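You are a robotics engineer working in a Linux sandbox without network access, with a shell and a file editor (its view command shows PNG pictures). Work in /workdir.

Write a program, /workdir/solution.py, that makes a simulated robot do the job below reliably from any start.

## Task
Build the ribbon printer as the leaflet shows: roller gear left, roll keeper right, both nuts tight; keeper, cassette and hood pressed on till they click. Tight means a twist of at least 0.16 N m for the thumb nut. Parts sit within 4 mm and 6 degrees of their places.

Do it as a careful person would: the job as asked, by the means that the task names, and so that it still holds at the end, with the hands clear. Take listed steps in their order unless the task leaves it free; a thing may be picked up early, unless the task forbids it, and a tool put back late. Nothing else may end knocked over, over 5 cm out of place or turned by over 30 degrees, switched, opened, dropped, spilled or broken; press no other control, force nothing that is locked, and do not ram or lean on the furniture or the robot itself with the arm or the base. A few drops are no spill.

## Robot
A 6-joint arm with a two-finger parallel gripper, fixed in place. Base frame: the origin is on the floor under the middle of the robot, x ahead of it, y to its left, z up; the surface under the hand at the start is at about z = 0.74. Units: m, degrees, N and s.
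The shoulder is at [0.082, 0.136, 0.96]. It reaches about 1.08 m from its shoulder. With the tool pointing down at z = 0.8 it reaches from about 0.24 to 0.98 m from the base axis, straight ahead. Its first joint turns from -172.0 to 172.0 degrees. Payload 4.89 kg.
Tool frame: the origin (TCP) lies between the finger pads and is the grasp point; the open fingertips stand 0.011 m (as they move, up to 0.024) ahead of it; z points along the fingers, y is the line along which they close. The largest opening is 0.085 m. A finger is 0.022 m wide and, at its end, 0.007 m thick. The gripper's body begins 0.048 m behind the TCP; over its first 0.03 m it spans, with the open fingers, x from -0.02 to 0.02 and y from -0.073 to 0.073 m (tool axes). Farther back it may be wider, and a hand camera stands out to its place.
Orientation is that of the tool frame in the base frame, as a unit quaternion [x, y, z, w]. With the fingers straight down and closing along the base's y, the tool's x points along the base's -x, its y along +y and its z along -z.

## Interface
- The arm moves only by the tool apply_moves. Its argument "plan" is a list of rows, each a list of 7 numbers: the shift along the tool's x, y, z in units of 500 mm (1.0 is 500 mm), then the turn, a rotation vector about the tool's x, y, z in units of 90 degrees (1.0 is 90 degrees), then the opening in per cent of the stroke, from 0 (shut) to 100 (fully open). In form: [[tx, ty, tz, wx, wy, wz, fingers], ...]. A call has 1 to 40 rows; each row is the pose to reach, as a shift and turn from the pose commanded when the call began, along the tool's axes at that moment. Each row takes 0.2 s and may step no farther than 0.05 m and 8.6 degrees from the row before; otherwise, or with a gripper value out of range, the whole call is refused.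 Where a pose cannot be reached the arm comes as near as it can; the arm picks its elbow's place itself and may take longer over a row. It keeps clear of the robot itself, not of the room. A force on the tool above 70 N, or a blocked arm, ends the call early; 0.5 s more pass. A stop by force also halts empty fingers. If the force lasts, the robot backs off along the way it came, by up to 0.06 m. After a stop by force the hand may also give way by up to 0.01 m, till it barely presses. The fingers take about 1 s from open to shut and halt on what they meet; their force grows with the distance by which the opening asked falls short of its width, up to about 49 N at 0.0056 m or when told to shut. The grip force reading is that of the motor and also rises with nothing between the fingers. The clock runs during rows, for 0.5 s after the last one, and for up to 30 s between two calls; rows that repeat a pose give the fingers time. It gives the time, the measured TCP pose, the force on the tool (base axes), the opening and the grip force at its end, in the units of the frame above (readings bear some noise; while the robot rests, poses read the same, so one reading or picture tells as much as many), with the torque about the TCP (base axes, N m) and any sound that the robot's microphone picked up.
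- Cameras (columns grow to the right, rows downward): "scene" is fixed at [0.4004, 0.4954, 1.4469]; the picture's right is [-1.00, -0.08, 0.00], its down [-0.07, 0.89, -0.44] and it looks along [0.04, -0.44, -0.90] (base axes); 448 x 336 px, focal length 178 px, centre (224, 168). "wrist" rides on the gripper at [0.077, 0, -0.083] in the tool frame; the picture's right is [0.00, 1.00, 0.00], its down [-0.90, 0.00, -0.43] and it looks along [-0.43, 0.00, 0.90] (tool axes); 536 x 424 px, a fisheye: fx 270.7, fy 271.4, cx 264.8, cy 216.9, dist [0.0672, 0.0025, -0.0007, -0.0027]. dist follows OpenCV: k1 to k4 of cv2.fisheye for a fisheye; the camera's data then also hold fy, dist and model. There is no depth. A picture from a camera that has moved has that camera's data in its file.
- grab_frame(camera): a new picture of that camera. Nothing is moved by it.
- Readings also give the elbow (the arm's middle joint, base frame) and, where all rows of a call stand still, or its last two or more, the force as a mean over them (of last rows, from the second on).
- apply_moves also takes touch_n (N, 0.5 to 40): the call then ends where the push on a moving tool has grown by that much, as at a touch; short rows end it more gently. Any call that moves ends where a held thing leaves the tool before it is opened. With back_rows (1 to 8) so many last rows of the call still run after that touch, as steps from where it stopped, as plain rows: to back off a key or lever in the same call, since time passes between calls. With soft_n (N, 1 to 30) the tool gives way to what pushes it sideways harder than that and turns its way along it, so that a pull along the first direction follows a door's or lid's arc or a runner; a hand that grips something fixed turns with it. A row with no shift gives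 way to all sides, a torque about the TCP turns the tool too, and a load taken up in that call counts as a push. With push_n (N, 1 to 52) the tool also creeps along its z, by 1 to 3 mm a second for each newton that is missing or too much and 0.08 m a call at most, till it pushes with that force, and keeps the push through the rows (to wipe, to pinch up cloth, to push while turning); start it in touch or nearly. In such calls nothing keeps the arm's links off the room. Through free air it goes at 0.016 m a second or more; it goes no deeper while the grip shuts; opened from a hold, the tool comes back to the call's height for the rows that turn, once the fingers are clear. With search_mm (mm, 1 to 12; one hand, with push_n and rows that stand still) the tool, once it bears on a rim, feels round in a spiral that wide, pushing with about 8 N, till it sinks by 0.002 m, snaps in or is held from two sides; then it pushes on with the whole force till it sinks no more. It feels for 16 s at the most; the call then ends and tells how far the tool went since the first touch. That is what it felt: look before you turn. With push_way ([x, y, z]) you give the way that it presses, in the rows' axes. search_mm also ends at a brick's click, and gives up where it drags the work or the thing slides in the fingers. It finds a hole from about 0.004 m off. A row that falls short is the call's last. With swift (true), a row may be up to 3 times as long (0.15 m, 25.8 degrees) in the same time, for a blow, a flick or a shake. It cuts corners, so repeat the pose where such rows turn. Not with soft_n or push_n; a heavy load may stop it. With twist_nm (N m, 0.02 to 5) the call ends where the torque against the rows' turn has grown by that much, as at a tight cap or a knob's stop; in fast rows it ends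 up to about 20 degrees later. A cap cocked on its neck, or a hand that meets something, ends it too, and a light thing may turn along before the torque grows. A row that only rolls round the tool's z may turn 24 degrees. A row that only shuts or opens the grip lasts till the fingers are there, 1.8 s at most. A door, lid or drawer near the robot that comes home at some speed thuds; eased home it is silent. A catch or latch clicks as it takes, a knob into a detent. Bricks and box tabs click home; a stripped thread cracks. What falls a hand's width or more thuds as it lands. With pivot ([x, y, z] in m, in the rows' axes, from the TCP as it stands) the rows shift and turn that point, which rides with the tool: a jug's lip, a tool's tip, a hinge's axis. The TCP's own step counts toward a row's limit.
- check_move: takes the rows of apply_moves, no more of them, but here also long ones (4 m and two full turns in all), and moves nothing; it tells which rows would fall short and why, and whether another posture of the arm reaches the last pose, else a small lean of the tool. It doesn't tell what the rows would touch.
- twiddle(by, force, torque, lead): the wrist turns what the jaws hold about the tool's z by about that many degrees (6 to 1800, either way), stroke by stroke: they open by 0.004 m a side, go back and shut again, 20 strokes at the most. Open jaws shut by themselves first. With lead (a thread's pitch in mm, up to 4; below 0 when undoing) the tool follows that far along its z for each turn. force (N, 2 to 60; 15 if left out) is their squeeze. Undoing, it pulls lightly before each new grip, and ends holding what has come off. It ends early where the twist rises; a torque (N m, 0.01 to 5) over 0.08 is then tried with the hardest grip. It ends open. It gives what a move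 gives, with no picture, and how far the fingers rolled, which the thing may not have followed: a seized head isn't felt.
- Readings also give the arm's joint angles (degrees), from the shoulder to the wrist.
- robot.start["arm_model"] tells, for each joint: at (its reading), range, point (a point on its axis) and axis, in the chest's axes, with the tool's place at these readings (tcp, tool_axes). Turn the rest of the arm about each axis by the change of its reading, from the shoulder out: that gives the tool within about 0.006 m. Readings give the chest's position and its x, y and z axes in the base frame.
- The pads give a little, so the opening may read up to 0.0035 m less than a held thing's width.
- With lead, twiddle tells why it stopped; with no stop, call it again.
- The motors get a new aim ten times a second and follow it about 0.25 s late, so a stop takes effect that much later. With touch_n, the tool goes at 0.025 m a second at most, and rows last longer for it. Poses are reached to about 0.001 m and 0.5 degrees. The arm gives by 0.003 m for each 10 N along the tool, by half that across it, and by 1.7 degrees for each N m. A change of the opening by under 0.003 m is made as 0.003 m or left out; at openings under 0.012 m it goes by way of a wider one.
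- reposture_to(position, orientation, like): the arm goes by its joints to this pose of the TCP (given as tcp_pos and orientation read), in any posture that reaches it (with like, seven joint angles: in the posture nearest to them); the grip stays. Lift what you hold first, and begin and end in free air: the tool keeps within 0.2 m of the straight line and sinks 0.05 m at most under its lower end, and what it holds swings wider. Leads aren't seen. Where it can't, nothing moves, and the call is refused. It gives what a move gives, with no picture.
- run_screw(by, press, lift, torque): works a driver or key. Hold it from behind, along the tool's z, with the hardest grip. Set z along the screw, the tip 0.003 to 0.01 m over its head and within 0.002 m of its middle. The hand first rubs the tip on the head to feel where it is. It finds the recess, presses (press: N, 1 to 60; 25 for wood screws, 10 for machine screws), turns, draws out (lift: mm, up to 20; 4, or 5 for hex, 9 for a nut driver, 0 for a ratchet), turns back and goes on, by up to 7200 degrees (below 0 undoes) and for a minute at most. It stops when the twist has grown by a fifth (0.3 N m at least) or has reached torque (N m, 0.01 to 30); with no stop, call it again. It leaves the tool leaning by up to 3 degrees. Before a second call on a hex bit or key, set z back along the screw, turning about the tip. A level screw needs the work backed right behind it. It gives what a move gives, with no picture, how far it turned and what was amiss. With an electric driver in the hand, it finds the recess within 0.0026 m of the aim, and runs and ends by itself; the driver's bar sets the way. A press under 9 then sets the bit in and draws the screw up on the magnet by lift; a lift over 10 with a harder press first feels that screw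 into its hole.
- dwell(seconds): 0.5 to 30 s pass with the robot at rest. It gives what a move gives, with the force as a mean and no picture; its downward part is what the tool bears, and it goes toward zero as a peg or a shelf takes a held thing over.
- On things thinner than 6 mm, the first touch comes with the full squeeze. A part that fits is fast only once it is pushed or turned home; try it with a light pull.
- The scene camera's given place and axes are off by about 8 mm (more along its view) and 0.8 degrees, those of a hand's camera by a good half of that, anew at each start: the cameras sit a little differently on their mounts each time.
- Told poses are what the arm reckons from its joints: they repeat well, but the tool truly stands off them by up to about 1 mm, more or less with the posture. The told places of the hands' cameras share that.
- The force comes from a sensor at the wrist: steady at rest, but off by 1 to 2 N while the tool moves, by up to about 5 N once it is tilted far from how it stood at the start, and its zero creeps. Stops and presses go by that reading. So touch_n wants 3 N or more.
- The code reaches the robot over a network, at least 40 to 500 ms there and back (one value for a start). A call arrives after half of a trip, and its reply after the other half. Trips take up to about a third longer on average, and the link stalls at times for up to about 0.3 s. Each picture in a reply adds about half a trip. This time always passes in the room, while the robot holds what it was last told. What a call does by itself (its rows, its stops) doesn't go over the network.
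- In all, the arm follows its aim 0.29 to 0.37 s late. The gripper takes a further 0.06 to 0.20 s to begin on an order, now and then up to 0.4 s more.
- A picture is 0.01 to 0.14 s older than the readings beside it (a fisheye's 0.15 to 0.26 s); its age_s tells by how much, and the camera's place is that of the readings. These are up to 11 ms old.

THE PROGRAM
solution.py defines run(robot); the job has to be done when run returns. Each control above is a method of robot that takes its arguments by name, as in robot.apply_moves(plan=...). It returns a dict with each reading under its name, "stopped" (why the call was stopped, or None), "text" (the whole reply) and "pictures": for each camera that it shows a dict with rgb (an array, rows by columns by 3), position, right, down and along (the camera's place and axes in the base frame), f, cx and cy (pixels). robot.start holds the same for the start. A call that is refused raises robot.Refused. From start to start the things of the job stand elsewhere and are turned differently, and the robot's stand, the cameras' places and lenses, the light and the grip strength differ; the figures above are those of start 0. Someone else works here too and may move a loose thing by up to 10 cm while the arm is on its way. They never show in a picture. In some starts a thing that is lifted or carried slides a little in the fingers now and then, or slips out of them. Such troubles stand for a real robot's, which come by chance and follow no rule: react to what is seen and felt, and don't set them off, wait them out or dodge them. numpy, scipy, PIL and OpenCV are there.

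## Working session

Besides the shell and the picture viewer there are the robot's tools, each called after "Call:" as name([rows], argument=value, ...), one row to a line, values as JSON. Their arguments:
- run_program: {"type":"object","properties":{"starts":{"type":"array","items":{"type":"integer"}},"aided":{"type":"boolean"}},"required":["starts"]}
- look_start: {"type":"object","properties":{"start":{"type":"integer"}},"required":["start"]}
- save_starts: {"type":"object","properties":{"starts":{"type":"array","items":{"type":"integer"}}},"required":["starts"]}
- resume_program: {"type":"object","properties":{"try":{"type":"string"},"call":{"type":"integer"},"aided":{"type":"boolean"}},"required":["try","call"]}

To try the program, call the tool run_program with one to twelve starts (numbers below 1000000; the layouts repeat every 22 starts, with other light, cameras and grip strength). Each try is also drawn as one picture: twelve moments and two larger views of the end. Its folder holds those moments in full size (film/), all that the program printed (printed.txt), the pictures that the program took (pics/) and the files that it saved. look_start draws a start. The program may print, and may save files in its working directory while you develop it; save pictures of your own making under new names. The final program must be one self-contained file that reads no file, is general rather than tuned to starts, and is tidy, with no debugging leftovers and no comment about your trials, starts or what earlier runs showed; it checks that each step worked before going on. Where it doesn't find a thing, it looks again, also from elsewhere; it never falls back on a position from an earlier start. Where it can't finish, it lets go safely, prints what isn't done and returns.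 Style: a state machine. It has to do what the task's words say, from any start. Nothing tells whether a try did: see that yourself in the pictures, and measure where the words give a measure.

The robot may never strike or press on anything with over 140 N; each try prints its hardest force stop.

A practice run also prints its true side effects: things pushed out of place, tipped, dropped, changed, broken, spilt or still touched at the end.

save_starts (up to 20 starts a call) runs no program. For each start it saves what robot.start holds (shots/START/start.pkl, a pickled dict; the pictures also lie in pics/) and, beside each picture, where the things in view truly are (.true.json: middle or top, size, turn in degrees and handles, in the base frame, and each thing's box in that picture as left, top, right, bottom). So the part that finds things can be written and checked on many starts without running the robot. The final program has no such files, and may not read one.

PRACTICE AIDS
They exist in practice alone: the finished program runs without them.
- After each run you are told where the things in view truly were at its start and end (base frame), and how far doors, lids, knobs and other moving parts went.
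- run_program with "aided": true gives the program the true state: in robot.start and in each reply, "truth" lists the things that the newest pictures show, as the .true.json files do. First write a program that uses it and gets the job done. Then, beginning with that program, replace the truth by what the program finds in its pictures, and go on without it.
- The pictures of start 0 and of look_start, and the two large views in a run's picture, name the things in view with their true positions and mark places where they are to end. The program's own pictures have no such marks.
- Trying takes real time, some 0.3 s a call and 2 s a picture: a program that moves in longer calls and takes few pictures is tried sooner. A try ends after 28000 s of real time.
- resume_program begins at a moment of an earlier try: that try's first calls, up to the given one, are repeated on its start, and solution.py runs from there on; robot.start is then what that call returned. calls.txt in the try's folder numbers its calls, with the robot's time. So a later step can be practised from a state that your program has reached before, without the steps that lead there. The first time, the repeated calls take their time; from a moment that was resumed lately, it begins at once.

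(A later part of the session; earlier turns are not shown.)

Call:
run_program(starts=[155,156,160,161,164,165,170,175,158,171,173,174], aided=true)

```text
start 155: the program ran to its end; ended at 741 s after 214 calls; force stops 0; side effects: none; picture: runs/020_start155/film.png
truly, at the start (base frame, m): printer body middle [0.487, 0.653, 0.774], turned 9.0 degrees; roll spindle middle [0.295, 0.474, 0.792], turned 135.0 degrees; blank label roll middle [0.175, 0.783, 0.764], turned -39.0 degrees; platen roller middle [0.338, 0.595, 0.759], turned 23.0 degrees; print head middle [0.628, 0.461, 0.745], turned 142.0 degrees; roll keeper middle [0.203, 0.617, 0.747], turned 125.0 degrees; ribbon cassette middle [0.397, 0.486, 0.756], turned 17.0 degrees; roll hood middle [0.694, 0.63, 0.764], turned 153.0 degrees; thumb nut middle [0.76, 0.465, 0.747], turned -164.0 degrees; thumb nut middle [0.764, 0.516, 0.747], turned -41.0 degrees; roller rest middle [0.337, 0.595, 0.751], turned 23.0 degrees; spindle block middle [0.32, 0.71, 0.754], turned 0.0 degrees
truly, at the end (base frame, m): printer body middle [0.487, 0.653, 0.774], turned 9.0 degrees; roll spindle middle [0.478, 0.7, 0.784], turned 99.0 degrees; blank label roll middle [0.479, 0.701, 0.783], turned -81.0 degrees; platen roller middle [0.498, 0.585, 0.771], turned 9.0 degrees; print head middle [0.499, 0.574, 0.79], turned 9.0 degrees; roll keeper middle [0.51, 0.705, 0.784], turned 99.0 degrees; ribbon cassette middle [0.491, 0.627, 0.764], turned 8.0 degrees; roll hood middle [0.479, 0.703, 0.81], turned -171.0 degrees; thumb nut middle [0.454, 0.558, 0.803], turned 179.0 degrees; thumb nut middle [0.547, 0.573, 0.803], turned -48.0 degrees; roller rest middle [0.338, 0.595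, 0.751], turned 23.0 degrees; spindle block middle [0.32, 0.709, 0.754], turned 0.0 degrees; leaflet middle [0.47, 0.905, 0.873], turned 3.0 degrees; staple carton middle [0.76, 0.9, 0.755], turned -6.0 degrees; rubber band carton middle [0.81, 0.832, 0.753], turned -3.0 degrees
The printer is built.

start 156: the program ran to its end; ended at 973 s after 263 calls; force stops 0; side effects: none; picture: runs/020_start156/film.png
truly, at the start (base frame, m): printer body middle [0.508, 0.478, 0.774], turned 9.0 degrees; roll spindle middle [0.549, 0.667, 0.792], turned 107.0 degrees; blank label roll middle [0.2, 0.67, 0.764], turned -54.0 degrees; platen roller middle [0.32, 0.489, 0.759], turned -29.0 degrees; print head middle [0.843, 0.664, 0.745], turned -61.0 degrees; roll keeper middle [0.2, 0.509, 0.747], turned 90.0 degrees; ribbon cassette middle [0.648, 0.332, 0.756], turned -100.0 degrees; roll hood middle [0.676, 0.628, 0.764], turned -78.0 degrees; thumb nut middle [0.722, 0.396, 0.747], turned 55.0 degrees; thumb nut middle [0.852, 0.527, 0.747], turned -91.0 degrees; roller rest middle [0.32, 0.489, 0.751], turned -29.0 degrees; spindle block middle [0.37, 0.66, 0.754], turned 0.0 degrees
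truly, at the end (base frame, m): printer body middle [0.508, 0.477, 0.774], turned 9.0 degrees; roll spindle middle [0.502, 0.525, 0.784], turned 99.0 degrees; blank label roll middle [0.502, 0.525, 0.783], turned -82.0 degrees; platen roller middle [0.518, 0.409, 0.771], turned 8.0 degrees; print head middle [0.521, 0.398, 0.79], turned 9.0 degrees; roll keeper middle [0.534, 0.53, 0.784], turned 99.0 degrees; ribbon cassette middle [0.512, 0.452, 0.764], turned 8.0 degrees; roll hood middle [0.501, 0.527, 0.81], turned -171.0 degrees; thumb nut middle [0.475, 0.383, 0.803], turned 39.0 degrees; thumb nut middle [0.568, 0.397, 0.803], turned -17.0 degrees; roller rest middle [0.32, 0.489, 0.751], turned -29.0 degrees; spindle block middle [0.37, 0.659, 0.754], turned 0.0 degrees; leaflet middle [0.53, 0.873, 0.873], turned 0.0 degrees
The printer is built.

start 160: the program ran to its end; ended at 1021 s after 335 calls; force stops 0; side effects: none; picture: runs/020_start160/film.png
truly, at the start (base frame, m): printer body middle [0.573, 0.629, 0.774], turned -21.0 degrees; roll spindle middle [0.271, 0.653, 0.792], turned 82.0 degrees; blank label roll middle [0.294, 0.795, 0.764], turned -56.0 degrees; platen roller middle [0.398, 0.512, 0.759], turned -12.0 degrees; print head middle [0.599, 0.437, 0.745], turned 50.0 degrees; roll keeper middle [0.264, 0.55, 0.747], turned 171.0 degrees; ribbon cassette middle [0.77, 0.443, 0.756], turned 162.0 degrees; roll hood middle [0.851, 0.626, 0.764], turned -96.0 degrees; thumb nut middle [0.73, 0.593, 0.747], turned -45.0 degrees; thumb nut middle [0.818, 0.513, 0.747], turned 166.0 degrees
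truly, at the end (base frame, m): printer body middle [0.573, 0.629, 0.774], turned -20.0 degrees; roll spindle middle [0.589, 0.674, 0.784], turned 70.0 degrees; blank label roll middle [0.589, 0.674, 0.783], turned -110.0 degrees; platen roller middle [0.548, 0.565, 0.771], turned -20.0 degrees; print head middle [0.545, 0.554, 0.79], turned -20.0 degrees; roll keeper middle [0.619, 0.663, 0.784], turned 70.0 degrees; ribbon cassette middle [0.564, 0.605, 0.764], turned 160.0 degrees; roll hood middle [0.59, 0.676, 0.81], turned 160.0 degrees; thumb nut middle [0.586, 0.53, 0.803], turned -46.0 degrees; thumb nut middle [0.498, 0.563, 0.803], turned 171.0 degrees; spindle block middle [0.42, 0.66, 0.754], turned 0.0 degrees; leaflet middle [0.581, 0.867, 0.873], turned 0.0 degrees; roller rest middle [0.398, 0.513, 0.751], turned -12.0 degrees; staple carton middle [0.86, 0.85, 0.755], turned -6.0 degrees; rubber band carton middle [0.91, 0.782, 0.753], turned -3.0 degrees; ribbon carton middle [0.865, 0.93, 0.785], turned 3.0 degrees
The printer is built.

start 161: the program ran to its end; ended at 1050 s after 273 calls; force stops 0; side effects: none; picture: runs/020_start161/film.png
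truly, at the start (base frame, m): printer body middle [0.528, 0.648, 0.774], turned -176.0 degrees; roll spindle middle [0.572, 0.437, 0.792], turned 126.0 degrees; blank label roll middle [0.259, 0.587, 0.764], turned 106.0 degrees; platen roller middle [0.355, 0.458, 0.759], turned -23.0 degrees; print head middle [0.666, 0.275, 0.745], turned -26.0 degrees; roll keeper middle [0.183, 0.493, 0.747], turned -7.0 degrees; ribbon cassette middle [0.843, 0.579, 0.756], turned 9.0 degrees; roll hood middle [0.738, 0.679, 0.764], turned 1.0 degrees; thumb nut middle [0.66, 0.446, 0.747], turned -14.0 degrees; roller rest middle [0.356, 0.458, 0.751], turned -23.0 degrees
truly, at the end (base frame, m): printer body middle [0.528, 0.649, 0.774], turned -176.0 degrees; roll spindle middle [0.532, 0.601, 0.784], turned 94.0 degrees; blank label roll middle [0.532, 0.601, 0.783], turned 94.0 degrees; platen roller middle [0.524, 0.718, 0.771], turned -176.0 degrees; print head middle [0.522, 0.729, 0.79], turned -176.0 degrees; roll keeper middle [0.5, 0.599, 0.784], turned -86.0 degrees; ribbon cassette middle [0.526, 0.675, 0.764], turned -176.0 degrees; roll hood middle [0.531, 0.598, 0.81], turned 4.0 degrees; thumb nut middle [0.475, 0.733, 0.803], turned 8.0 degrees; thumb nut middle [0.569, 0.74, 0.803], turned -53.0 degrees; spindle block middle [0.37, 0.66, 0.754], turned 0.0 degrees; leaflet middle [0.53, 0.874, 0.873], turned 0.0 degrees; roller rest middle [0.356, 0.458, 0.751], turned -23.0 degrees; staple carton middle [0.81, 0.85, 0.755], turned -6.0 degrees; rubber band carton middle [0.86, 0.782, 0.753], turned -3.0 degrees; ribbon carton middle [0.815, 0.93, 0.785], turned 3.0 degrees
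The printer is built.

start 164: the program ran to its end; ended at 806 s after 211 calls; force stops 0; side effects: none; picture: runs/020_start164/film.png
truly, at the start (base frame, m): printer body middle [0.655, 0.451, 0.774], turned -12.0 degrees; roll spindle middle [0.525, 0.378, 0.792], turned 178.0 degrees; blank label roll middle [0.341, 0.52, 0.764], turned 150.0 degrees; platen roller middle [0.437, 0.286, 0.759], turned -1.0 degrees; print head middle [0.599, 0.273, 0.745], turned 20.0 degrees; roll keeper middle [0.378, 0.355, 0.747], turned -88.0 degrees; ribbon cassette middle [0.883, 0.198, 0.756], turned 40.0 degrees; roll hood middle [0.896, 0.43, 0.764], turned -2.0 degrees; thumb nut middle [0.776, 0.364, 0.747], turned -134.0 degrees; thumb nut middle [0.817, 0.183, 0.747], turned 40.0 degrees; roller rest middle [0.437, 0.287, 0.751], turned -1.0 degrees; spindle block middle [0.47, 0.51, 0.754], turned 0.0 degrees
truly, at the end (base frame, m): printer body middle [0.655, 0.451, 0.774], turned -12.0 degrees; roll spindle middle [0.664, 0.498, 0.784], turned 78.0 degrees; blank label roll middle [0.665, 0.498, 0.783], turned 78.0 degrees; platen roller middle [0.639, 0.384, 0.771], turned -12.0 degrees; print head middle [0.637, 0.373, 0.79], turned -12.0 degrees; roll keeper middle [0.696, 0.491, 0.784], turned -102.0 degrees; ribbon cassette middle [0.649, 0.426, 0.764], turned 167.0 degrees; roll hood middle [0.665, 0.5, 0.81], turned -12.0 degrees; thumb nut middle [0.59, 0.375, 0.803], turned -146.0 degrees; thumb nut middle [0.682, 0.355, 0.803], turned 36.0 degrees; spindle block middle [0.47, 0.509, 0.754], turned 0.0 degrees; leaflet middle [0.632, 0.711, 0.873], turned 0.0 degrees; roller rest middle [0.437, 0.286, 0.751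], turned -1.0 degrees; rubber band carton middle [0.96, 0.632, 0.753], turned -3.0 degrees; staple carton middle [0.91, 0.7, 0.755], turned -6.0 degrees
The printer is built.

start 165: the program ran to its end; ended at 803 s after 227 calls; force stops 0; side effects: none; picture: runs/020_start165/film.png
truly, at the start (base frame, m): printer body middle [0.386, 0.699, 0.774], turned 7.0 degrees; roll spindle middle [0.07, 0.471, 0.792], turned -172.0 degrees; blank label roll middle [0.109, 0.841, 0.764], turned -57.0 degrees; platen roller middle [0.297, 0.493, 0.759], turned 14.0 degrees; print head middle [0.427, 0.482, 0.745], turned 30.0 degrees; roll keeper middle [0.056, 0.724, 0.747], turned 152.0 degrees; ribbon cassette middle [0.542, 0.508, 0.756], turned -124.0 degrees; roll hood middle [0.624, 0.704, 0.764], turned -77.0 degrees; thumb nut middle [0.713, 0.566, 0.747], turned -80.0 degrees; thumb nut middle [0.647, 0.572, 0.747], turned -13.0 degrees; roller rest middle [0.297, 0.493, 0.751], turned 14.0 degrees
truly, at the end (base frame, m): printer body middle [0.386, 0.699, 0.774], turned 7.0 degrees; roll spindle middle [0.381, 0.747, 0.784], turned 97.0 degrees; blank label roll middle [0.381, 0.747, 0.783], turned -83.0 degrees; platen roller middle [0.394, 0.63, 0.771], turned 7.0 degrees; print head middle [0.396, 0.619, 0.79], turned 7.0 degrees; roll keeper middle [0.413, 0.751, 0.784], turned 97.0 degrees; ribbon cassette middle [0.389, 0.674, 0.764], turned 7.0 degrees; roll hood middle [0.38, 0.749, 0.81], turned -173.0 degrees; thumb nut middle [0.444, 0.618, 0.803], turned 14.0 degrees; thumb nut middle [0.351, 0.606, 0.803], turned -21.0 degrees; leaflet middle [0.38, 0.924, 0.873], turned 0.0 degrees; spindle block middle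 [0.219, 0.712, 0.754], turned -3.0 degrees; roller rest middle [0.297, 0.493, 0.751], turned 14.0 degrees; staple carton middle [0.66, 0.9, 0.755], turned -6.0 degrees; rubber band carton middle [0.71, 0.832, 0.753], turned -3.0 degrees; ribbon carton middle [0.665, 0.98, 0.785], turned 3.0 degrees
The printer is built.

start 170: the program ran to its end; ended at 986 s after 275 calls; force stops 0; side effects: none; picture: runs/020_start170/film.png
truly, at the start (base frame, m): printer body middle [0.546, 0.592, 0.774], turned 25.0 degrees; roll spindle middle [0.293, 0.724, 0.76], turned 180.0 degrees; blank label roll middle [0.231, 0.801, 0.764], turned -41.0 degrees; platen roller middle [0.36, 0.454, 0.759], turned 0.0 degrees; print head middle [0.46, 0.391, 0.745], turned 0.0 degrees; roll keeper middle [0.212, 0.673, 0.747], turned 83.0 degrees; ribbon cassette middle [0.748, 0.565, 0.756], turned 12.0 degrees; roll hood middle [0.727, 0.684, 0.764], turned 172.0 degrees; thumb nut middle [0.675, 0.478, 0.747], turned -85.0 degrees; thumb nut middle [0.706, 0.334, 0.747], turned -5.0 degrees
truly, at the end (base frame, m): printer body middle [0.546, 0.592, 0.774], turned 25.0 degrees; roll spindle middle [0.525, 0.635, 0.784], turned 115.0 degrees; blank label roll middle [0.525, 0.635, 0.783], turned -65.0 degrees; platen roller middle [0.575, 0.53, 0.771], turned 25.0 degrees; print head middle [0.58, 0.519, 0.79], turned 25.0 degrees; roll keeper middle [0.554, 0.649, 0.784], turned 115.0 degrees; ribbon cassette middle [0.557, 0.568, 0.764], turned 25.0 degrees; roll hood middle [0.698, 0.681, 0.764], turned 175.0 degrees; thumb nut middle [0.541, 0.492, 0.803], turned -83.0 degrees; thumb nut middle [0.626, 0.532, 0.803], turned -13.0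 degrees; leaflet middle [0.53, 0.873, 0.873], turned 0.0 degrees; rubber band carton middle [0.86, 0.782, 0.753], turned -3.0 degrees; staple carton middle [0.81, 0.85, 0.755], turned -6.0 degrees; index tab carton middle [0.9, 0.848, 0.76], turned 4.0 degrees; ribbon carton middle [0.815, 0.93, 0.785], turned 3.0 degrees; spindle block middle [0.352, 0.59, 0.754], turned 30.0 degrees
CRASH ^^^^^^^^^^^^^^^^^^^^^^^^^^^^^^^^^^^^^^^^^^^^^^^^^^^^^^^^^
  File "solution.py", line 537, in resemblance
    like = view.sample(names[counts.argmax()] if paint == "none" else paint, pixels[:, group])
                             ~~~~~~~~~~~~~^^
ValueError: attempt to get argmax of an empty sequence

start 175: the program ran to its end; ended at 867 s after 232 calls; force stops 0; side effects: none; picture: runs/020_start175/film.png
truly, at the start (base frame, m): printer body middle [0.578, 0.564, 0.774], turned 16.0 degrees; roll spindle middle [0.335, 0.595, 0.792], turned -79.0 degrees; blank label roll middle [0.276, 0.739, 0.764], turned -137.0 degrees; platen roller middle [0.416, 0.507, 0.759], turned -16.0 degrees; print head middle [0.74, 0.432, 0.745], turned -3.0 degrees; roll keeper middle [0.304, 0.372, 0.747], turned 120.0 degrees; ribbon cassette middle [0.517, 0.383, 0.756], turned -178.0 degrees; roll hood middle [0.783, 0.528, 0.764], turned 177.0 degrees; thumb nut middle [0.707, 0.322, 0.747], turned -152.0 degrees; thumb nut middle [0.784, 0.255, 0.747], turned -21.0 degrees; roller rest middle [0.416, 0.507, 0.751], turned -16.0 degrees; spindle block middle [0.42, 0.61, 0.754], turned 0.0 degrees
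truly, at the end (base frame, m): printer body middle [0.578, 0.564, 0.774], turned 15.0 degrees; roll spindle middle [0.565, 0.611, 0.784], turned -75.0 degrees; blank label roll middle [0.565, 0.611, 0.783], turned 105.0 degrees; platen roller middle [0.595, 0.497, 0.771], turned 15.0 degrees; print head middle [0.598, 0.486, 0.79], turned 15.0 degrees; roll keeper middle [0.596, 0.619, 0.784], turned 105.0 degrees; ribbon cassette middle [0.584, 0.539, 0.764], turned -165.0 degrees; roll hood middle [0.565, 0.613, 0.81], turned -165.0 degrees; thumb nut middle [0.555, 0.467, 0.803], turned -143.0 degrees; thumb nut middle [0.646, 0.491, 0.803], turned -9.0 degrees; spindle block middle [0.42, 0.61, 0.754], turned 0.0 degrees; roller rest middle [0.416, 0.508, 0.751], turned -16.0 degrees; leaflet middle [0.555, 0.809, 0.873], turned 3.0 degrees; staple carton middle [0.86, 0.8, 0.755], turned -6.0 degrees; rubber band carton middle [0.91, 0.732, 0.753], turned -3.0 degrees
The printer is built.

start 158: the program ran to its end; ended at 211 s after 73 calls; force stops 0; side effects: none; picture: runs/020_start158/film.png
truly, at the start (base frame, m): printer body middle [0.534, 0.627, 0.774], turned -2.0 degrees; roll spindle middle [0.245, 0.676, 0.792], turned 101.0 degrees; blank label roll middle [0.201, 0.491, 0.764], turned 138.0 degrees; platen roller middle [0.363, 0.534, 0.759], turned 35.0 degrees; print head middle [0.618, 0.376, 0.745], turned -83.0 degrees; roll keeper middle [0.211, 0.586, 0.747], turned -16.0 degrees; ribbon cassette middle [0.758, 0.514, 0.756], turned -93.0 degrees; roll hood middle [0.7, 0.665, 0.764], turned -5.0 degrees; thumb nut middle [0.677, 0.573, 0.747], turned -172.0 degrees; thumb nut middle [0.807, 0.558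, 0.747], turned 23.0 degrees; roller rest middle [0.362, 0.535, 0.751], turned 35.0 degrees; spindle block middle [0.37, 0.66, 0.754], turned 0.0 degrees
truly, at the end (base frame, m): printer body middle [0.534, 0.627, 0.774], turned -2.0 degrees; roll spindle middle [0.245, 0.676, 0.792], turned 101.0 degrees; blank label roll middle [0.201, 0.491, 0.764], turned 138.0 degrees; platen roller middle [0.363, 0.534, 0.759], turned 35.0 degrees; print head middle [0.618, 0.376, 0.745], turned -83.0 degrees; roll keeper middle [0.211, 0.586, 0.747], turned -16.0 degrees; ribbon cassette middle [0.758, 0.514, 0.756], turned -93.0 degrees; roll hood middle [0.7, 0.665, 0.764], turned -5.0 degrees; thumb nut middle [0.677, 0.573, 0.747], turned -172.0 degrees; thumb nut middle [0.807, 0.558, 0.747], turned 23.0 degrees; leaflet middle [0.477, 0.855, 0.873], turned -1.0 degrees; spindle block middle [0.37, 0.66, 0.754], turned 0.0 degrees; roller rest middle [0.362, 0.535, 0.751], turned 35.0 degrees; rubber band carton middle [0.86, 0.782, 0.753], turned -3.0 degrees
Not done: spindle on block, roller on body, head on body, nut 1 on body, nut 2 on body, cassette on body, roll on spindle, keeper on spindle, reel on body, hood on body

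start 171: the program ran to its end; ended at 2612 s after 218 calls; force stops 0; side effects: none; picture: runs/020_start171/film.png
truly, at the start (base frame, m): printer body middle [0.571, 0.568, 0.774], turned -1.0 degrees; roll spindle middle [0.429, 0.437, 0.792], turned -24.0 degrees; blank label roll middle [0.303, 0.74, 0.764], turned -67.0 degrees; platen roller middle [0.42, 0.516, 0.759], turned 4.0 degrees; print head middle [0.562, 0.407, 0.745], turned -20.0 degrees; roll keeper middle [0.284, 0.527, 0.747], turned 141.0 degrees; ribbon cassette middle [0.758, 0.477, 0.756], turned -50.0 degrees; roll hood middle [0.755, 0.634, 0.764], turned 7.0 degrees; thumb nut middle [0.676, 0.472, 0.747], turned -102.0 degrees; thumb nut middle [0.835, 0.356, 0.747], turned -119.0 degrees; roller rest middle [0.42, 0.516, 0.751], turned 4.0 degrees
truly, at the end (base frame, m): printer body middle [0.57, 0.567, 0.774], turned -1.0 degrees; roll spindle middle [0.42, 0.609, 0.796], turned -23.0 degrees; blank label roll middle [0.303, 0.74, 0.764], turned -67.0 degrees; platen roller middle [0.569, 0.498, 0.771], turned -2.0 degrees; print head middle [0.568, 0.487, 0.79], turned -1.0 degrees; roll keeper middle [0.284, 0.527, 0.747], turned 141.0 degrees; ribbon cassette middle [0.758, 0.477, 0.756], turned -50.0 degrees; roll hood middle [0.755, 0.634, 0.764], turned 7.0 degrees; thumb nut middle [0.521, 0.48, 0.803], turned -112.0 degrees; thumb nut middle [0.615, 0.478, 0.803], turned -127.0 degrees; roller rest middle [0.42, 0.516, 0.751], turned 5.0 degrees; spindle block middle [0.42, 0.609, 0.754], turned 0.0 degrees; leaflet middle [0.58, 0.824, 0.873], turned 0.0 degrees; staple carton middle [0.86, 0.8, 0.755], turned -6.0 degrees; receipt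 wad middle [1.04, 0.507, 0.746], turned -1.0 degrees; receipt wad middle [1.04, 0.422, 0.746], turned -2.0 degrees
CRASH l("twiddle", by=-360, force=30, lead=-1.0)
    ~~~~~~~~^^^^^^^^^^^^^^^^^^^^^^^^^^^^^^^^^^^^^^^^^
  File "solution.py", line 2047, in call
    if _D["rep"]["t"] > GUARD[0]: raise RuntimeError("guard: time")
                                  ^^^^^^^^^^^^^^^^^^^^^^^^^^^^^^^^^
RuntimeError: guard: time

start 173: the program ran to its end; ended at 1000 s after 251 calls; force stops 0; side effects: none; picture: runs/020_start173/film.png
truly, at the start (base frame, m): printer body middle [0.647, -0.148, 0.774], turned -101.0 degrees; roll spindle middle [0.445, -0.074, 0.792], turned 71.0 degrees; blank label roll middle [0.855, 0.142, 0.764], turned -94.0 degrees; platen roller middle [0.645, 0.044, 0.759], turned -112.0 degrees; print head middle [0.472, -0.452, 0.745], turned 92.0 degrees; roll keeper middle [0.624, 0.201, 0.747], turned 48.0 degrees; ribbon cassette middle [0.773, -0.467, 0.756], turned -92.0 degrees; roll hood middle [0.691, -0.319, 0.764], turned -19.0 degrees; thumb nut middle [0.462, -0.252, 0.747], turned 139.0 degrees; thumb nut middle [0.564, -0.4, 0.747], turned -109.0 degrees; roller rest middle [0.646, 0.043, 0.751], turned -112.0 degrees
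truly, at the end (base frame, m): printer body middle [0.647, -0.148, 0.774], turned -101.0 degrees; roll spindle middle [0.694, -0.157, 0.784], turned -11.0 degrees; blank label roll middle [0.694, -0.158, 0.783], turned 169.0 degrees; platen roller middle [0.58, -0.134, 0.771], turned -101.0 degrees; print head middle [0.568, -0.132, 0.79], turned -101.0 degrees; roll keeper middle [0.688, -0.189, 0.784], turned -11.0 degrees; ribbon cassette middle [0.621, -0.143, 0.764], turned -101.0 degrees; roll hood middle [0.696, -0.158, 0.81], turned -101.0 degrees; thumb nut middle [0.551, -0.177, 0.803], turned 132.0 degrees; thumb nut middle [0.57, -0.085, 0.803], turned -104.0 degrees; roller rest middle [0.646, 0.043, 0.751], turned -112.0 degrees; spindle block middle [0.76, 0.03, 0.754], turned -90.0 degrees; leaflet middle [0.933, -0.119, 0.873], turned -92.0 degrees; rubber band carton middle [0.882, -0.46, 0.753], turned -93.0 degrees; staple carton middle [0.95, -0.41, 0.755], turned -96.0 degrees
The printer is built.

start 174: the program ran to its end; ended at 769 s after 207 calls; force stops 0; side effects: none; picture: runs/020_start174/film.png
truly, at the start (base frame, m): printer body middle [0.519, 0.6, 0.774], turned 2.0 degrees; roll spindle middle [0.537, 0.371, 0.792], turned -170.0 degrees; blank label roll middle [0.233, 0.673, 0.764], turned -122.0 degrees; platen roller middle [0.311, 0.53, 0.759], turned -9.0 degrees; print head middle [0.656, 0.526, 0.745], turned 1.0 degrees; roll keeper middle [0.208, 0.538, 0.747], turned -1.0 degrees; ribbon cassette middle [0.672, 0.675, 0.756], turned 135.0 degrees; roll hood middle [0.827, 0.369, 0.764], turned -99.0 degrees; thumb nut middle [0.607, 0.397, 0.747], turned -154.0 degrees; thumb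 nut middle [0.821, 0.61, 0.747], turned -17.0 degrees
truly, at the end (base frame, m): printer body middle [0.519, 0.6, 0.774], turned 2.0 degrees; roll spindle middle [0.517, 0.648, 0.784], turned -89.0 degrees; blank label roll middle [0.518, 0.648, 0.783], turned -89.0 degrees; platen roller middle [0.52, 0.53, 0.771], turned 2.0 degrees; print head middle [0.521, 0.519, 0.79], turned 2.0 degrees; roll keeper middle [0.55, 0.649, 0.784], turned -89.0 degrees; ribbon cassette middle [0.519, 0.574, 0.764], turned -178.0 degrees; roll hood middle [0.517, 0.65, 0.81], turned -178.0 degrees; thumb nut middle [0.474, 0.51, 0.803], turned -160.0 degrees; thumb nut middle [0.568, 0.513, 0.803], turned 76.0 degrees; spindle block middle [0.37, 0.66, 0.754], turned 0.0 degrees; leaflet middle [0.541, 0.836, 0.873], turned 2.0 degrees; roller rest middle [0.311, 0.529, 0.751], turned -9.0 degrees; staple carton middle [0.81, 0.85, 0.755], turned -6.0 degrees; rubber band carton middle [0.86, 0.782, 0.753], turned -3.0 degrees
The printer is built.
```

```bash
cd /workdir; python tools/sm.py 020 158,170,171 | cut -c1-1500
```

```text
== 020_start158
   spindle {sweep 2} table 0.7392 seat [75.4 1.2 -87.6] {ex 8 False flat 0.15 free 0.00} {search cassette 8} {!! 8 there is no place to look from} <recover> {ex 11 False flat 0.13 free 0.00} {search cassette 11} {!! 11 there is no place to look from} <recover> {ex 14 False flat 0.11 free 0.00} {search cassette 14} {!! 14 there is no place to look from} <recover> {ex 17 False flat 0.12 free 0.00} {search cassette 17} {!! 17 there is no place to look from} <recover> {ex 20 False flat 0.14 free 0.00} {search cassette 20} {!! 20 there is no place to look from} <recover> {ex 23 False flat 0.11 free 0.00} {search cassette 23} {!! 23 there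 is no place to look from} <recover> {ex 26 False flat 0.12 free 0.00} {search cassette 26} {!! 26 there is no place to look from} <recover> {ex 29 False flat 0.13 free 0.00} {search cassette 29} {!! 29 there is no place to look from} <recover> {ex 32 False flat 0.13 free 0.00} {search cassette 32} {!! 32 there is no place to look from} <recover> {ex 35 False flat 0.13 free 0.00} {search cassette 35} {!! 35 there is no place to look from} <give_up>
   END 211.3 left ['spindle', 'roller', 'head', 'nut 1', 'nut 2', 'cassette', 'roll', 'keeper', 'reel', 'hood']
== 020_start170
   spindle {sweep 4 cassette=0.47} table 0.7394 seat [71.8 1.2 -77.8] {ex 10 True up[-0.08 0.95 -0.30] z20 flat 0.66 free 0.00} cost0.4/lean0/0/fitup-0.3 <set_down> G[14]8.5mm/14.0 {search spindle 14} pla[16]:spindle=0.80/4.3mm {ex 19 True up[0.10 0.95 -0.30] z20 flat 0.78 free 0.78} {found 19} cost9.0/lean49/58 cpu-plan22 rea[20]:spindle=0.60/2.0mm tak[21]:spindle=0.42/1.0mm G[23]6.5mm/3.5 ali[23]:block=0.41/0.8mm ali[24]:block=0.38/0.2mm ali[25]:block=0.35/0.3mm ins=0.5 ver[26]:block=0.37/0.5mm
   roller tak[28]:roller=0.33/0.3mm ins=-0.6
   head tak[34]:head=0.36/0.3mm ins=-0.3
   nut 1 ins=4.3 tw1060 tw900 tw203* tig=2.7
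   nut 2 STOP:stopped in row 9: the held thing left the tool {!! 49 the arm was stopped on its way (stopped in row 9: the held thing left the tool; the commanded pose is now the measured one)} <recover> {search nut 2 49} {ex 54 True up[0.00 0.00 1.00] z7 flat 0.66 free 0.66} {found 54} {!! 55 the fingers didn't close squarely on the nut 2} <recover> {search nut 2 55} pla[57]:nut 2=0.00/0.0mm {ex 60 True up[0.00 0.00 1.00] z7 flat 0.65 free 0.66} {found 60} ins=4.3 tw1040 tw900 tw241* tig=0.6
   cassette ins=1.7 [snap] pre=-1.2
   roll ins=0.1
   keeper ins=1.7 [snap] pre=-2.2
   reel cost9.6/lean60/33 tak[86]:reel=0.34/0.3mm G[87]1.3mm/0.5 ins=-1.1 ver[92]:reel=0.36/1.3mm
   hood rea[93]:hood=0.59/2.9mm STOP:stopped in row 9: the held thing left the tool {!! 95 the arm was stopped on its way (stopped in row 9: the held thing left the tool; the commanded pose is now the measured one)} <recover> {search hood 95} Traceback (most recent call last): ValueError: attempt to get argmax of an empty sequence
   END 985.5 left ['hood']
== 020_start171
   spindle {sweep 3} table 0.7394 seat [79.0 0.8 -89.4] {ex 9 True up[-0.00 -0.00 1.00] z51 flat 0.87 free 0.00} ins=-1.1
   roller ins=-0.1
   head ins=-0.3
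   nut 1 ins=4.8 tw1050 tw900 tw233* tig=2.5
   nut 2 ins=5.1 tw1050 tw900 tw221* tw-360 tw351* tw-360 tw351* tw-360 tw351* tw-360 {!! 40 nut 2 didn't come tight} <recover> {search nut 2 40} {ex 45 True up[0.00 0.00 1.00] z69 flat 0.75 free 0.76} {found 45} <meet_nut> tw371* tw-360 tw351* tw-360 tw351* tw-360 tw351* tw-360 tw351* tw-360 tw351* tw-100 {!! 45 nut 2 didn't come tight} <recover> {search nut 2 45} {ex 50 True up[0.00 0.00 1.00] z69 flat 0.73 free 0.73} {found 50} cpu-plan16 <meet_nut> tw118* tw-360 tw328* tw-360 tw344* tw-360 tw337* tw0 tw0 tw0 {!! 50 nut 2 didn't come tight} <recover> {search nut 2 50} {ex 55 True up[0.00 0.00 1.00] z69 flat 0.73 free 0.74} {found 55} cpu-plan17 <meet_nut> tw8* tw-360 tw352* tw-360 tw342* tw-360 tw351* tw-360 tw351* tw-360 tw351* tw-360 {!! 55 nut 2 didn't come tight} <recover> {search nut 2 55} {ex 60 True up[0.00 0.00 1.00] z69 flat 0.75 free 0.75} {found 60} <meet_nut> tw354* tw-360 tw360* tw-360 tw351* tw-360 tw351* tw-360 tw351* tw-360 tw351* Traceback (most recent call last): RuntimeError: guard: time
   END 2611.4 left ['nut 2', 'cassette', 'roll', 'keeper', 'reel', 'hood']
```

```bash
cd /workdir && python tools/sm.py 020 155,156,160,161,164,165,173,174,175 | cut -c1-420
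```

```text
== 020_start155
   spindle {sweep 4 hood=0.35} table 0.7411 seat [77.5 0.7 -86.3] {ex 10 True up[0.00 0.00 1.00] z50 flat 0.83 free 0.00} {ex 11 True up[0.00 0.00 1.00] z24 flat 0.74 free 0.00} STOP:stopped in row 4: it sank and bears again, or is held from two sides   SPIRAL ins=-2.1
   roller tak[21]:roller=0.41/0.2mm ins=-0.0
   head ins=-0.4 ver[32]:head=0.44/0.6mm
   nut 1 ins=4.6 tw1050 tw900 tw204* tig=2.5
   nut 2 ins=4.1 tw1050 tw900 tw204* tig=-2.8
   cassette G[48]1.1mm/2.7 ins=1.1 [snap] pre=-2.8
   roll G[55]1.3mm/2.8 ins=1.4
   keeper rea[58]:keeper=0.00/0.0mm ins=1.5 [snap] pre=-1.3 ver[64]:spindle=0.43/0.9mm
   reel cost9.3/lean68/22 tak[66]:reel=0.32/0.2mm ins=-0.9
   hood ins=1.5 [snap] pre=-0.0 ver[77]:hood=0.39/0.9mm
   END 740.4 left []
== 020_start156
   spindle {sweep 2} table 0.7398 seat [75.2 -1.5 -83.9] {ex 8 True up[-0.00 -0.00 1.00] z51 flat 0.72 free 0.00} ins=-0.9
   roller tak[16]:roller=0.39/0.4mm ins=-0.8
   head cost13.8/lean38/38/fetchup1.0 rea[22]:head=0.62/3.1mm STOP:stopped in row 1: the held thing left the tool {!! 22 the fingers didn't close squarely on the head} <recover> {search head 22} pla[24]:head=0.20/2.9mm {ex 27 True up[0.00 0.00 1.00] z5 flat 0.66 free 0.65} {found 27} cost12.1/lean38/38/fetchup1.0 cpu-plan40 rea[28]:head=0.02/6.4mm ins=1.9 ver[34]:head=0.34/0.7mm
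   nut 1 ins=4.9 tw1050 tw900 tw202* tig=3.3
   nut 2 rea[41]:nut 2=0.78/2.4mm STOP:stopped in row 15: the held thing left the tool {!! 43 the arm was stopped on its way (stopped in row 15: the held thing left the tool; the commanded pose is now the measured one)} <recover> {search nut 2 43} {ex 48 True up[0.00 0.02 -1.00] z8 flat 0.61 free 0.67} {found 48} cost8.8/lean46/45/turnup0.0 cpu-plan47 STOP:stopped in row 6: the held thing left the tool {!! 51 the arm
   cassette rea[63]:cassette=0.85/5.0mm ins=1.4 [snap] pre=-1.6
   roll ins=0.3
   keeper ins=1.2 [snap] pre=-1.0 ver[81]:spindle=0.35/0.2mm
   reel cost7.7/lean45/45 rea[82]:reel=0.37/0.2mm tak[83]:reel=0.28/0.1mm ins=-1.2 ver[88]:reel=0.40/1.1mm
   hood ins=1.8 [snap] pre=0.0 ver[94]:hood=0.35/0.8mm
   END 972.6 left []
== 020_start160
   spindle {sweep 4} table 0.74 seat [76.0 -4.6 -81.3] {ex 10 True up[0.00 0.00 1.00] z51 flat 0.81 free 0.00} ins=-0.6
   roller tak[19]:roller=0.41/0.2mm ins=-0.9
   head ins=-0.3
   nut 1 STOP:stopped in row 4: it sank and bears again, or is held from two sides   SPIRAL ins=4.6 tw1030 tw900 tw242* tig=-0.0
   nut 2 ins=4.5 tw1060 tw900 tw203* tig=0.8
   cassette ins=0.4 [snap] pre=-2.3
   roll ins=-0.1
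   keeper STOP:stopped in row 9: the held thing left the tool ['thud'] [thud] {!! 59 the arm was stopped on its way (stopped in row 9: the held thing left the tool; the commanded pose is now the measured one)} <recover> {search keeper 59} {ex 64 True up[0.00 0.00 1.00] z7 flat 0.88 free 0.89} {found 64} STOP:stopped in row 4: it sank and bears again, or is held from two sides   SPIRAL ins=1.2 [snap] pre=-1.3
   reel cost7.9/lean60/30 rea[71]:reel=0.34/1.1mm tak[72]:reel=0.37/0.9mm G[73]1.1mm/1.3 ins=-0.7
   hood cost6.8/lean36/36 rea[77]:hood=0.74/2.6mm G[80]13.1mm/2.2 ins=4.7 pre=1.6 <press_on> touch-press_on STOP:stopped in row 5: the held thing left the tool {!! 84 the hood didn't click} <recover> rea[85]:hood=0.29/1.1mm touch-take {!! 85 the fingers didn't close squarely on the hood} <recover> {search hood 85} pla[87]:hood=0.20/1.4mm {ex 90 False flat 0.04 free 0.00} {ex 93 True up[0.01 0.00 1.00] z71 flat 0.33 f
   END 1021.0 left []
== 020_start161
   spindle {sweep 4 cassette=0.43} table 0.7403 seat [75.9 0.3 -88.0] {ex 9 True up[0.00 0.00 1.00] z16 flat 0.87 free 0.00} {ex 11 True up[-0.00 -0.00 1.00] z50 flat 0.87 free 0.00} ins=-1.8
   roller tak[19]:roller=0.44/0.3mm ins=-0.2
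   head ins=0.6
   nut 1 ins=4.4 tw1050 tw900 tw229* tig=-2.8
   nut 2 STOP:stopped in row 9: the held thing left the tool {!! 40 the arm was stopped on its way (stopped in row 9: the held thing left the tool; the commanded pose is now the measured one)} <recover> {search nut 2 40} {ex 45 True up[0.00 0.00 1.00] z7 flat 0.67 free 0.66} {found 45} ins=4.9 tw1050 tw900 tw229* tig=0.8
   cassette cost4.2/lean24/24/fitup1.0 STOP:stopped in row 6: the held thing left the tool {!! 54 the arm was stopped on its way (stopped in row 6: the held thing left the tool; the commanded pose is now the measured one)} <recover> {search cassette 54} {ex 59 True up[0.00 0.00 1.00] z16 flat 0.85 free 0.80} {found 59} cost4.1/lean24/24/fitup1.0 cpu-plan19 <set_down> ins=1.2 [snap] pre=-3.7
   roll ins=-0.4
   keeper ins=1.8 [snap] pre=-0.8
   reel cost7.9/lean45/45 G[87]1.3mm/0.0 ins=-0.8
   hood ali[95]:body=0.60/2.6mm STOP:stopped in row 4: it sank and bears again, or is held from two sides   SPIRAL ins=1.4 [snap] pre=-1.4 ver[97]:hood=0.44/1.1mm
   END 1049.3 left []
== 020_start164
   spindle {sweep 3} table 0.7404 seat [76.2 3.1 -88.6] {ex 9 True up[0.00 0.00 1.00] z51 flat 0.85 free 0.00} ins=-1.0
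   roller ins=-0.0
   head ins=0.1
   nut 1 ins=4.5 tw1050 tw900 tw201* tig=2.9
   nut 2 ins=4.9 tw1050 tw900 tw201* tig=1.9
   cassette ins=1.3 [snap] pre=-1.0
   roll ins=0.1
   keeper ins=1.7 [snap] pre=-1.5
   reel cost7.7/lean60/30 rea[65]:reel=0.44/1.5mm tak[66]:reel=0.30/0.3mm ins=-1.3 ver[70]:reel=0.44/1.1mm
   hood ins=2.0 [snap] pre=-2.5 ver[76]:hood=0.36/1.5mm
   END 805.6 left []
== 020_start165
   spindle {sweep 4} table 0.7394 seat [76.3 4.0 -82.4] {ex 10 True up[-0.00 -0.00 1.00] z51 flat 0.85 free 0.00} ins=-0.6
   roller tak[19]:roller=0.41/0.2mm ins=-0.7
   head ins=-0.1
   nut 1 ins=4.8 tw1050 tw900 tw204* tig=2.0
   nut 2 rea[39]:nut 2=0.00/0.0mm ins=4.7 tw1080 tw970 tw120* tig=2.0
   cassette G[52]0.4mm/1.9 ins=1.7 [snap] pre=-0.8
   roll ins=0.1
   keeper SPIRAL ins=1.4 [snap] pre=-1.2 ver[67]:spindle=0.51/3.1mm
   reel cost7.8/lean60/30 rea[68]:reel=0.40/0.9mm tak[69]:reel=0.28/0.4mm G[70]1.3mm/0.2 G[71]1.0mm/0.7 ins=-1.1
   hood rea[75]:hood=0.83/2.6mm ins=1.9 [snap] pre=0.2 ver[82]:hood=0.37/0.8mm
   END 802.8 left []
== 020_start173
   spindle {sweep 5 cassette=0.44 spindle=0.00} table 0.7399 seat [79.6 3.4 -87.7] {ex 10 True up[0.00 0.00 1.00] z16 flat 0.84 free 0.00} {search spindle 10} {sweep 4} {ex 17 True up[0.00 0.00 1.00] z50 flat 0.88 free 0.88} {found 17} cpu-take_stock56 ins=-2.0
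   roller rea[24]:roller=0.05/0.3mm tak[26]:roller=0.41/0.2mm ins=-0.4
   head tak[34]:head=0.43/0.5mm ins=0.5 ver[38]:head=0.38/0.9mm
   nut 1 ins=5.0 tw1050 tw900 tw202* tig=2.2
   nut 2 STOP:stopped in row 4: the held thing left the tool {!! 47 the nut 2 didn't come up} <recover> {search nut 2 47} {ex 52 True up[0.00 0.00 1.00] z7 flat 0.68 free 0.69} {found 52} ins=4.8 tw1040 tw900 tw250* tig=1.5
   cassette ali[63]:body=0.33/0.5mm ins=1.7 [snap] pre=-2.8
   roll G[71]5.3mm/4.1 G[72]5.4mm/4.2 ins=-0.4
   keeper ins=1.4 [snap] pre=-1.5 ver[81]:spindle=0.42/1.6mm
   reel cost7.9/lean45/45 tak[83]:reel=0.39/0.6mm G[84]1.2mm/0.5 ins=-1.0 ver[87]:reel=0.42/0.9mm
   hood ins=2.0 [snap] pre=0.4 ver[93]:hood=0.35/0.8mm
   END 999.1 left []
== 020_start174
   spindle {sweep 3 cassette=0.49} table 0.7394 seat [79.9 -1.2 -78.4] {ex 9 True up[-0.00 -0.00 1.00] z51 flat 0.83 free 0.00} ins=-1.1
   roller tak[17]:roller=0.32/0.5mm ins=-0.2
   head rea[22]:head=0.00/0.0mm rea[23]:head=0.39/1.0mm tak[25]:head=0.32/0.4mm ins=-0.2
   nut 1 ins=4.8 tw1040 tw900 tw261* tig=0.7
   nut 2 ins=5.0 tw1080 tw970 tw125* tig=0.3
   cassette G[45]1.2mm/1.2 G[47]1.6mm/2.7 ins=2.9 [snap] pre=-1.6
   roll ins=-0.0
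   keeper ins=1.4 [snap] pre=-0.7 ver[62]:spindle=0.44/0.6mm
   reel cost7.9/lean60/30 rea[63]:reel=0.34/0.3mm tak[64]:reel=0.27/0.9mm G[65]1.1mm/0.4 G[66]1.4mm/1.3 ins=0.5
   hood rea[69]:hood=0.84/2.4mm ins=1.7 [snap] pre=-2.0
   END 768.8 left []
== 020_start175
   spindle {sweep 4} table 0.7394 seat [78.3 1.8 -77.2] {ex 10 True up[-0.00 0.00 1.00] z50 flat 0.76 free 0.00} ins=-2.0
   roller tak[18]:roller=0.43/0.5mm ins=-0.6
   head STOP:stopped in row 4: the held thing left the tool {!! 24 the head didn't come up} <recover> {search head 24} {ex 29 True up[0.00 0.00 1.00] z5 flat 0.57 free 0.61} {found 29} cpu-plan45 ins=-0.2
   nut 1 ins=4.6 tw1050 tw900 tw199* tig=3.3
   nut 2 ins=4.8 tw1050 tw900 tw236* tig=1.7
   cassette rea[50]:cassette=0.00/0.0mm G[55]1.3mm/2.7 ins=4.1 [snap] pre=-1.0
   roll ins=-0.1
   keeper ins=1.3 [snap] pre=-1.2 ver[70]:spindle=0.39/1.0mm
   reel cost9.7/lean60/33 rea[71]:reel=0.41/0.5mm tak[72]:reel=0.33/0.3mm G[74]1.1mm/1.2 ins=-2.1 ver[76]:body=0.44/0.1mm ver[76]:reel=0.42/0.6mm
   hood ins=2.0 [snap] pre=0.4 ver[83]:hood=0.41/0.8mm
   END 866.2 left []
```

```bash
cd /workdir && python tools/sm.py 020 156,160 | grep -E "^   (nut 2|hood)" | cut -c380-1800; grep -n "" runs/020_start160/log.txt | sed -n '/plan hood/,$p' | cut -d: -f2- | cut -c1-200 | head -75; grep twidd runs/020_start160/log.txt | tail -2
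```

```text
e held thing left the tool {!! 51 the arm was stopped on its way (stopped in row 6: the held thing left the tool; the commanded pose is now the measured one)} <recover> {search nut 2 51} {ex 56 True up[0.00 0.00 1.00] z7 flat 0.67 free 0.66} {found 56} ins=4.6 tw1050 tw900 tw202* tig=1.6


3 True up[0.01 0.00 1.00] z71 flat 0.33 free 0.00} {found 93} rea[94]:hood=0.28/1.0mm tak[95]:hood=0.25/2.6mm G[96]2.4mm/1.3 G[97]2.1mm/3.1 G[99]0.5mm/2.8 STOP:stopped in row 4: it sank and bears again, or is held from two sides   SPIRAL ins=1.0 pre=1.1 <press_on> touch-press_on STOP:stopped in row 3: the held thing left the tool {!! 100 the hood didn't click} <recover> rea[101]:hood=0.28/1.9mm tak[102]:hood=0.29/0.3mm G[103]5.1mm/3.5 G[104]1.0mm/0.7 G[105]4.0mm/1.7 G[106]3.0mm/0.2 G[107]1.1mm/0.0 STOP:stopped in row 4: it sank and bears again, or is held from two sides   SPIRAL ins=7.2 {!! 107 the hood didn't go home} <recover> G[108]5.0mm/2.3 G[109]1.4mm/0.7 STOP:stopped in row 4: it sank and bears again, or is held from two sides   SPIRAL ins=2.0 [snap] pre=0.1
plan hood
     cost 6.8 lean 36/36 fit up1.0 open 38 final True
reach hood
   784s apply 26  d [236.5 -76.6 20.2] z103.1 w38.0/0   
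   look 77
     fit hood 0.74 [-1.93 -1.78 0.00][0.0 0.0 0.0]
take hood
   786s apply 2  d [2.0 6.7 -12.7] z90.6 w38.0/0   
   788s apply 9 {'touch_n': 6} d [1.6 20.6 -27.9] z62.7 F [-1.2 -0.6 1.2] M [-0.03 -0.18 -0.08] w38.0/0   
   790s apply 1  d [0.2 -0.3 0.1] z62.8 w14.0/37   
   look 78
     fit hood 0.66 [1.00 0.22 0.00][0.0 0.0 0.0]
   792s apply 4  d [-0.2 0.0 14.7] z77.6 w14.0/38   
   look 79
     grasp True [0.10 -0.05 -0.02] [-0.2 0.1 0.0]
carry hood
   799s apply 30  d [-268.1 62.6 77.7] z155.4 w14.0/38   
align hood
   look 80
     grasp True [-5.74 1.01 11.76] [-1.1 1.6 -1.0]
     fit body 0.48 [-0.12 -0.13 0.00][0.0 0.0 0.0]
carry hood
   802s apply 4  d [-12.2 5.7 3.9] z159.0 w14.0/38   
align hood
   look 81
     grasp True [-0.55 -0.31 0.22] [-0.2 -0.0 0.1]
     fit body 0.47 [0.02 0.08 0.00][0.0 0.0 0.0]
   805s apply 5  d [-0.3 1.6 -10.6] z148.5 w14.0/37   
   look 82
     grasp True [0.55 0.18 -0.48] [0.1 0.3 -0.5]
     fit body 0.48 [0.24 -0.16 0.00][0.0 0.0 -0.0]
   808s apply 4  d [0.6 -2.1 -0.4] z148.0 w14.0/38   
   look 83
     grasp True [0.35 0.51 0.18] [0.3 -0.4 0.2]
     fit body 0.49 [0.01 0.19 0.00][0.0 0.0 -0.0]
   811s apply 4  d [0.2 0.0 0.9] z149.1 w14.0/37   
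   look 84
     grasp True [0.25 -0.40 -0.48] [-0.0 -0.1 0.2]
     fit body 0.47 [0.07 0.01 0.00][0.0 0.0 -0.0]
   813s apply 4  d [-0.1 0.1 -0.6] z148.5 w14.0/38   
     cpu 4
insert hood
   817s apply 14 {'touch_n': 5} d [0.8 -0.3 -30.5] z118.0 F [0.4 -1.2 -0.6] M [0.16 -0.05 0.05] w14.0/37 stopped in row 14: TOUCH  
     above seat 4.7
press hood
   819s apply 10 {'push_n': 48, 'push_way': '[0.61 0.01 0.79]'} d [-0.6 0.0 -4.0] z114.0 F [-3.5 -12.0 45.8] M [-0.27 -0.22 0.08] w14.0/38   
   821s apply 5 {'push_n': 2, 'push_way': '[0.63 -0.00 0.78]'} d [1.0 -0.4 0.8] z114.8 F [-0.9 -1.1 2.3] M [0.09 -0.15 0.05] w14.0/38   
     above seat 1.6
release hood
   822s apply 1  d [0.1 0.0 -2.0] z112.8 w22.0/0   
   824s apply 5  d [-19.2 8.8 28.1] z140.9 w22.0/0   
press_on hood
   827s apply 12  d [39.4 -16.9 -6.8] z134.1 w22.0/0   
   830s apply 11 {'touch_n': 6} d [-0.4 1.3 -22.5] z111.6 F [0.4 0.5 1.7] M [-0.02 0.02 0.02] w22.0/0 stopped in row 10: TOUCH  
   832s apply 10 {'push_n': 52, 'push_way': '[-0.00 -0.00 1.00]'} d [-0.5 0.3 -1.1] z110.5 F [-11.6 -7.9 52.3] M [-0.63 -0.14 -0.04] w21.6/14   
   834s apply 5 {'push_n': 2, 'push_way': '[0.02 -0.00 1.00]'} d [1.9 -0.5 1.1] z111.6 F [0.1 -0.5 1.0] M [0.04 -0.04 0.02] w22.0/0 stopped in row 5: the held thing left the tool  
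   836s apply 4  d [-0.6 0.2 35.0] z146.6 w22.0/0   
     NOTE !! 84 the hood didn't click
recover hood
   837s apply 1  d [0.0 0.0 0.0] z146.6 w32.0/0   
   839s apply 6  d [-0.1 0.0 39.8] z186.4 w32.0/0   
plan hood
     cost 0.9 lean 1/0 fit up1.0 open 38 final True
reach hood
   841s apply 4  d [-0.3 -1.0 -28.2] z158.2 w38.0/0   
   look 85
     fit hood 0.29 [-0.67 -0.84 0.01][-0.0 -0.0 -0.1]
take hood
   844s apply 2  d [-1.2 0.4 -16.0] z142.1 w38.0/0   
   846s apply 9 {'touch_n': 6} d [1.1 -0.4 -32.1] z110.0 F [0.0 0.7 1.8] M [-0.06 -0.04 0.02] w38.0/0 stopped in row 9: TOUCH  
     NOTE !! 85 the fingers didn't close squarely on the hood
recover hood
   848s apply 6  d [-0.2 -0.5 39.7] z149.7 w38.0/0   
plan hood
     NOTE search hood 85
   564s twidd 0 {'by': 1080, 'force': 15, 'torque': 0.24, 'lead': 1.0} d [-0.4 -0.5 -0.9] z84.4 F [0.4 0.7 0.8] M [-0.10 0.06 0.02] w32.4/0   {'fingers rolled': 900.0, 'strokes': 6}
   598s twidd 0 {'by': 1080, 'force': 15, 'torque': 0.24, 'lead': 1.0} d [0.0 0.4 0.0] z84.4 F [0.2 0.2 -0.2] M [-0.01 0.02 0.02] w32.4/0 the twist at the wrist rose to the torque asked for  {'fingers rolled': 203.0, 'strokes': 4}
```

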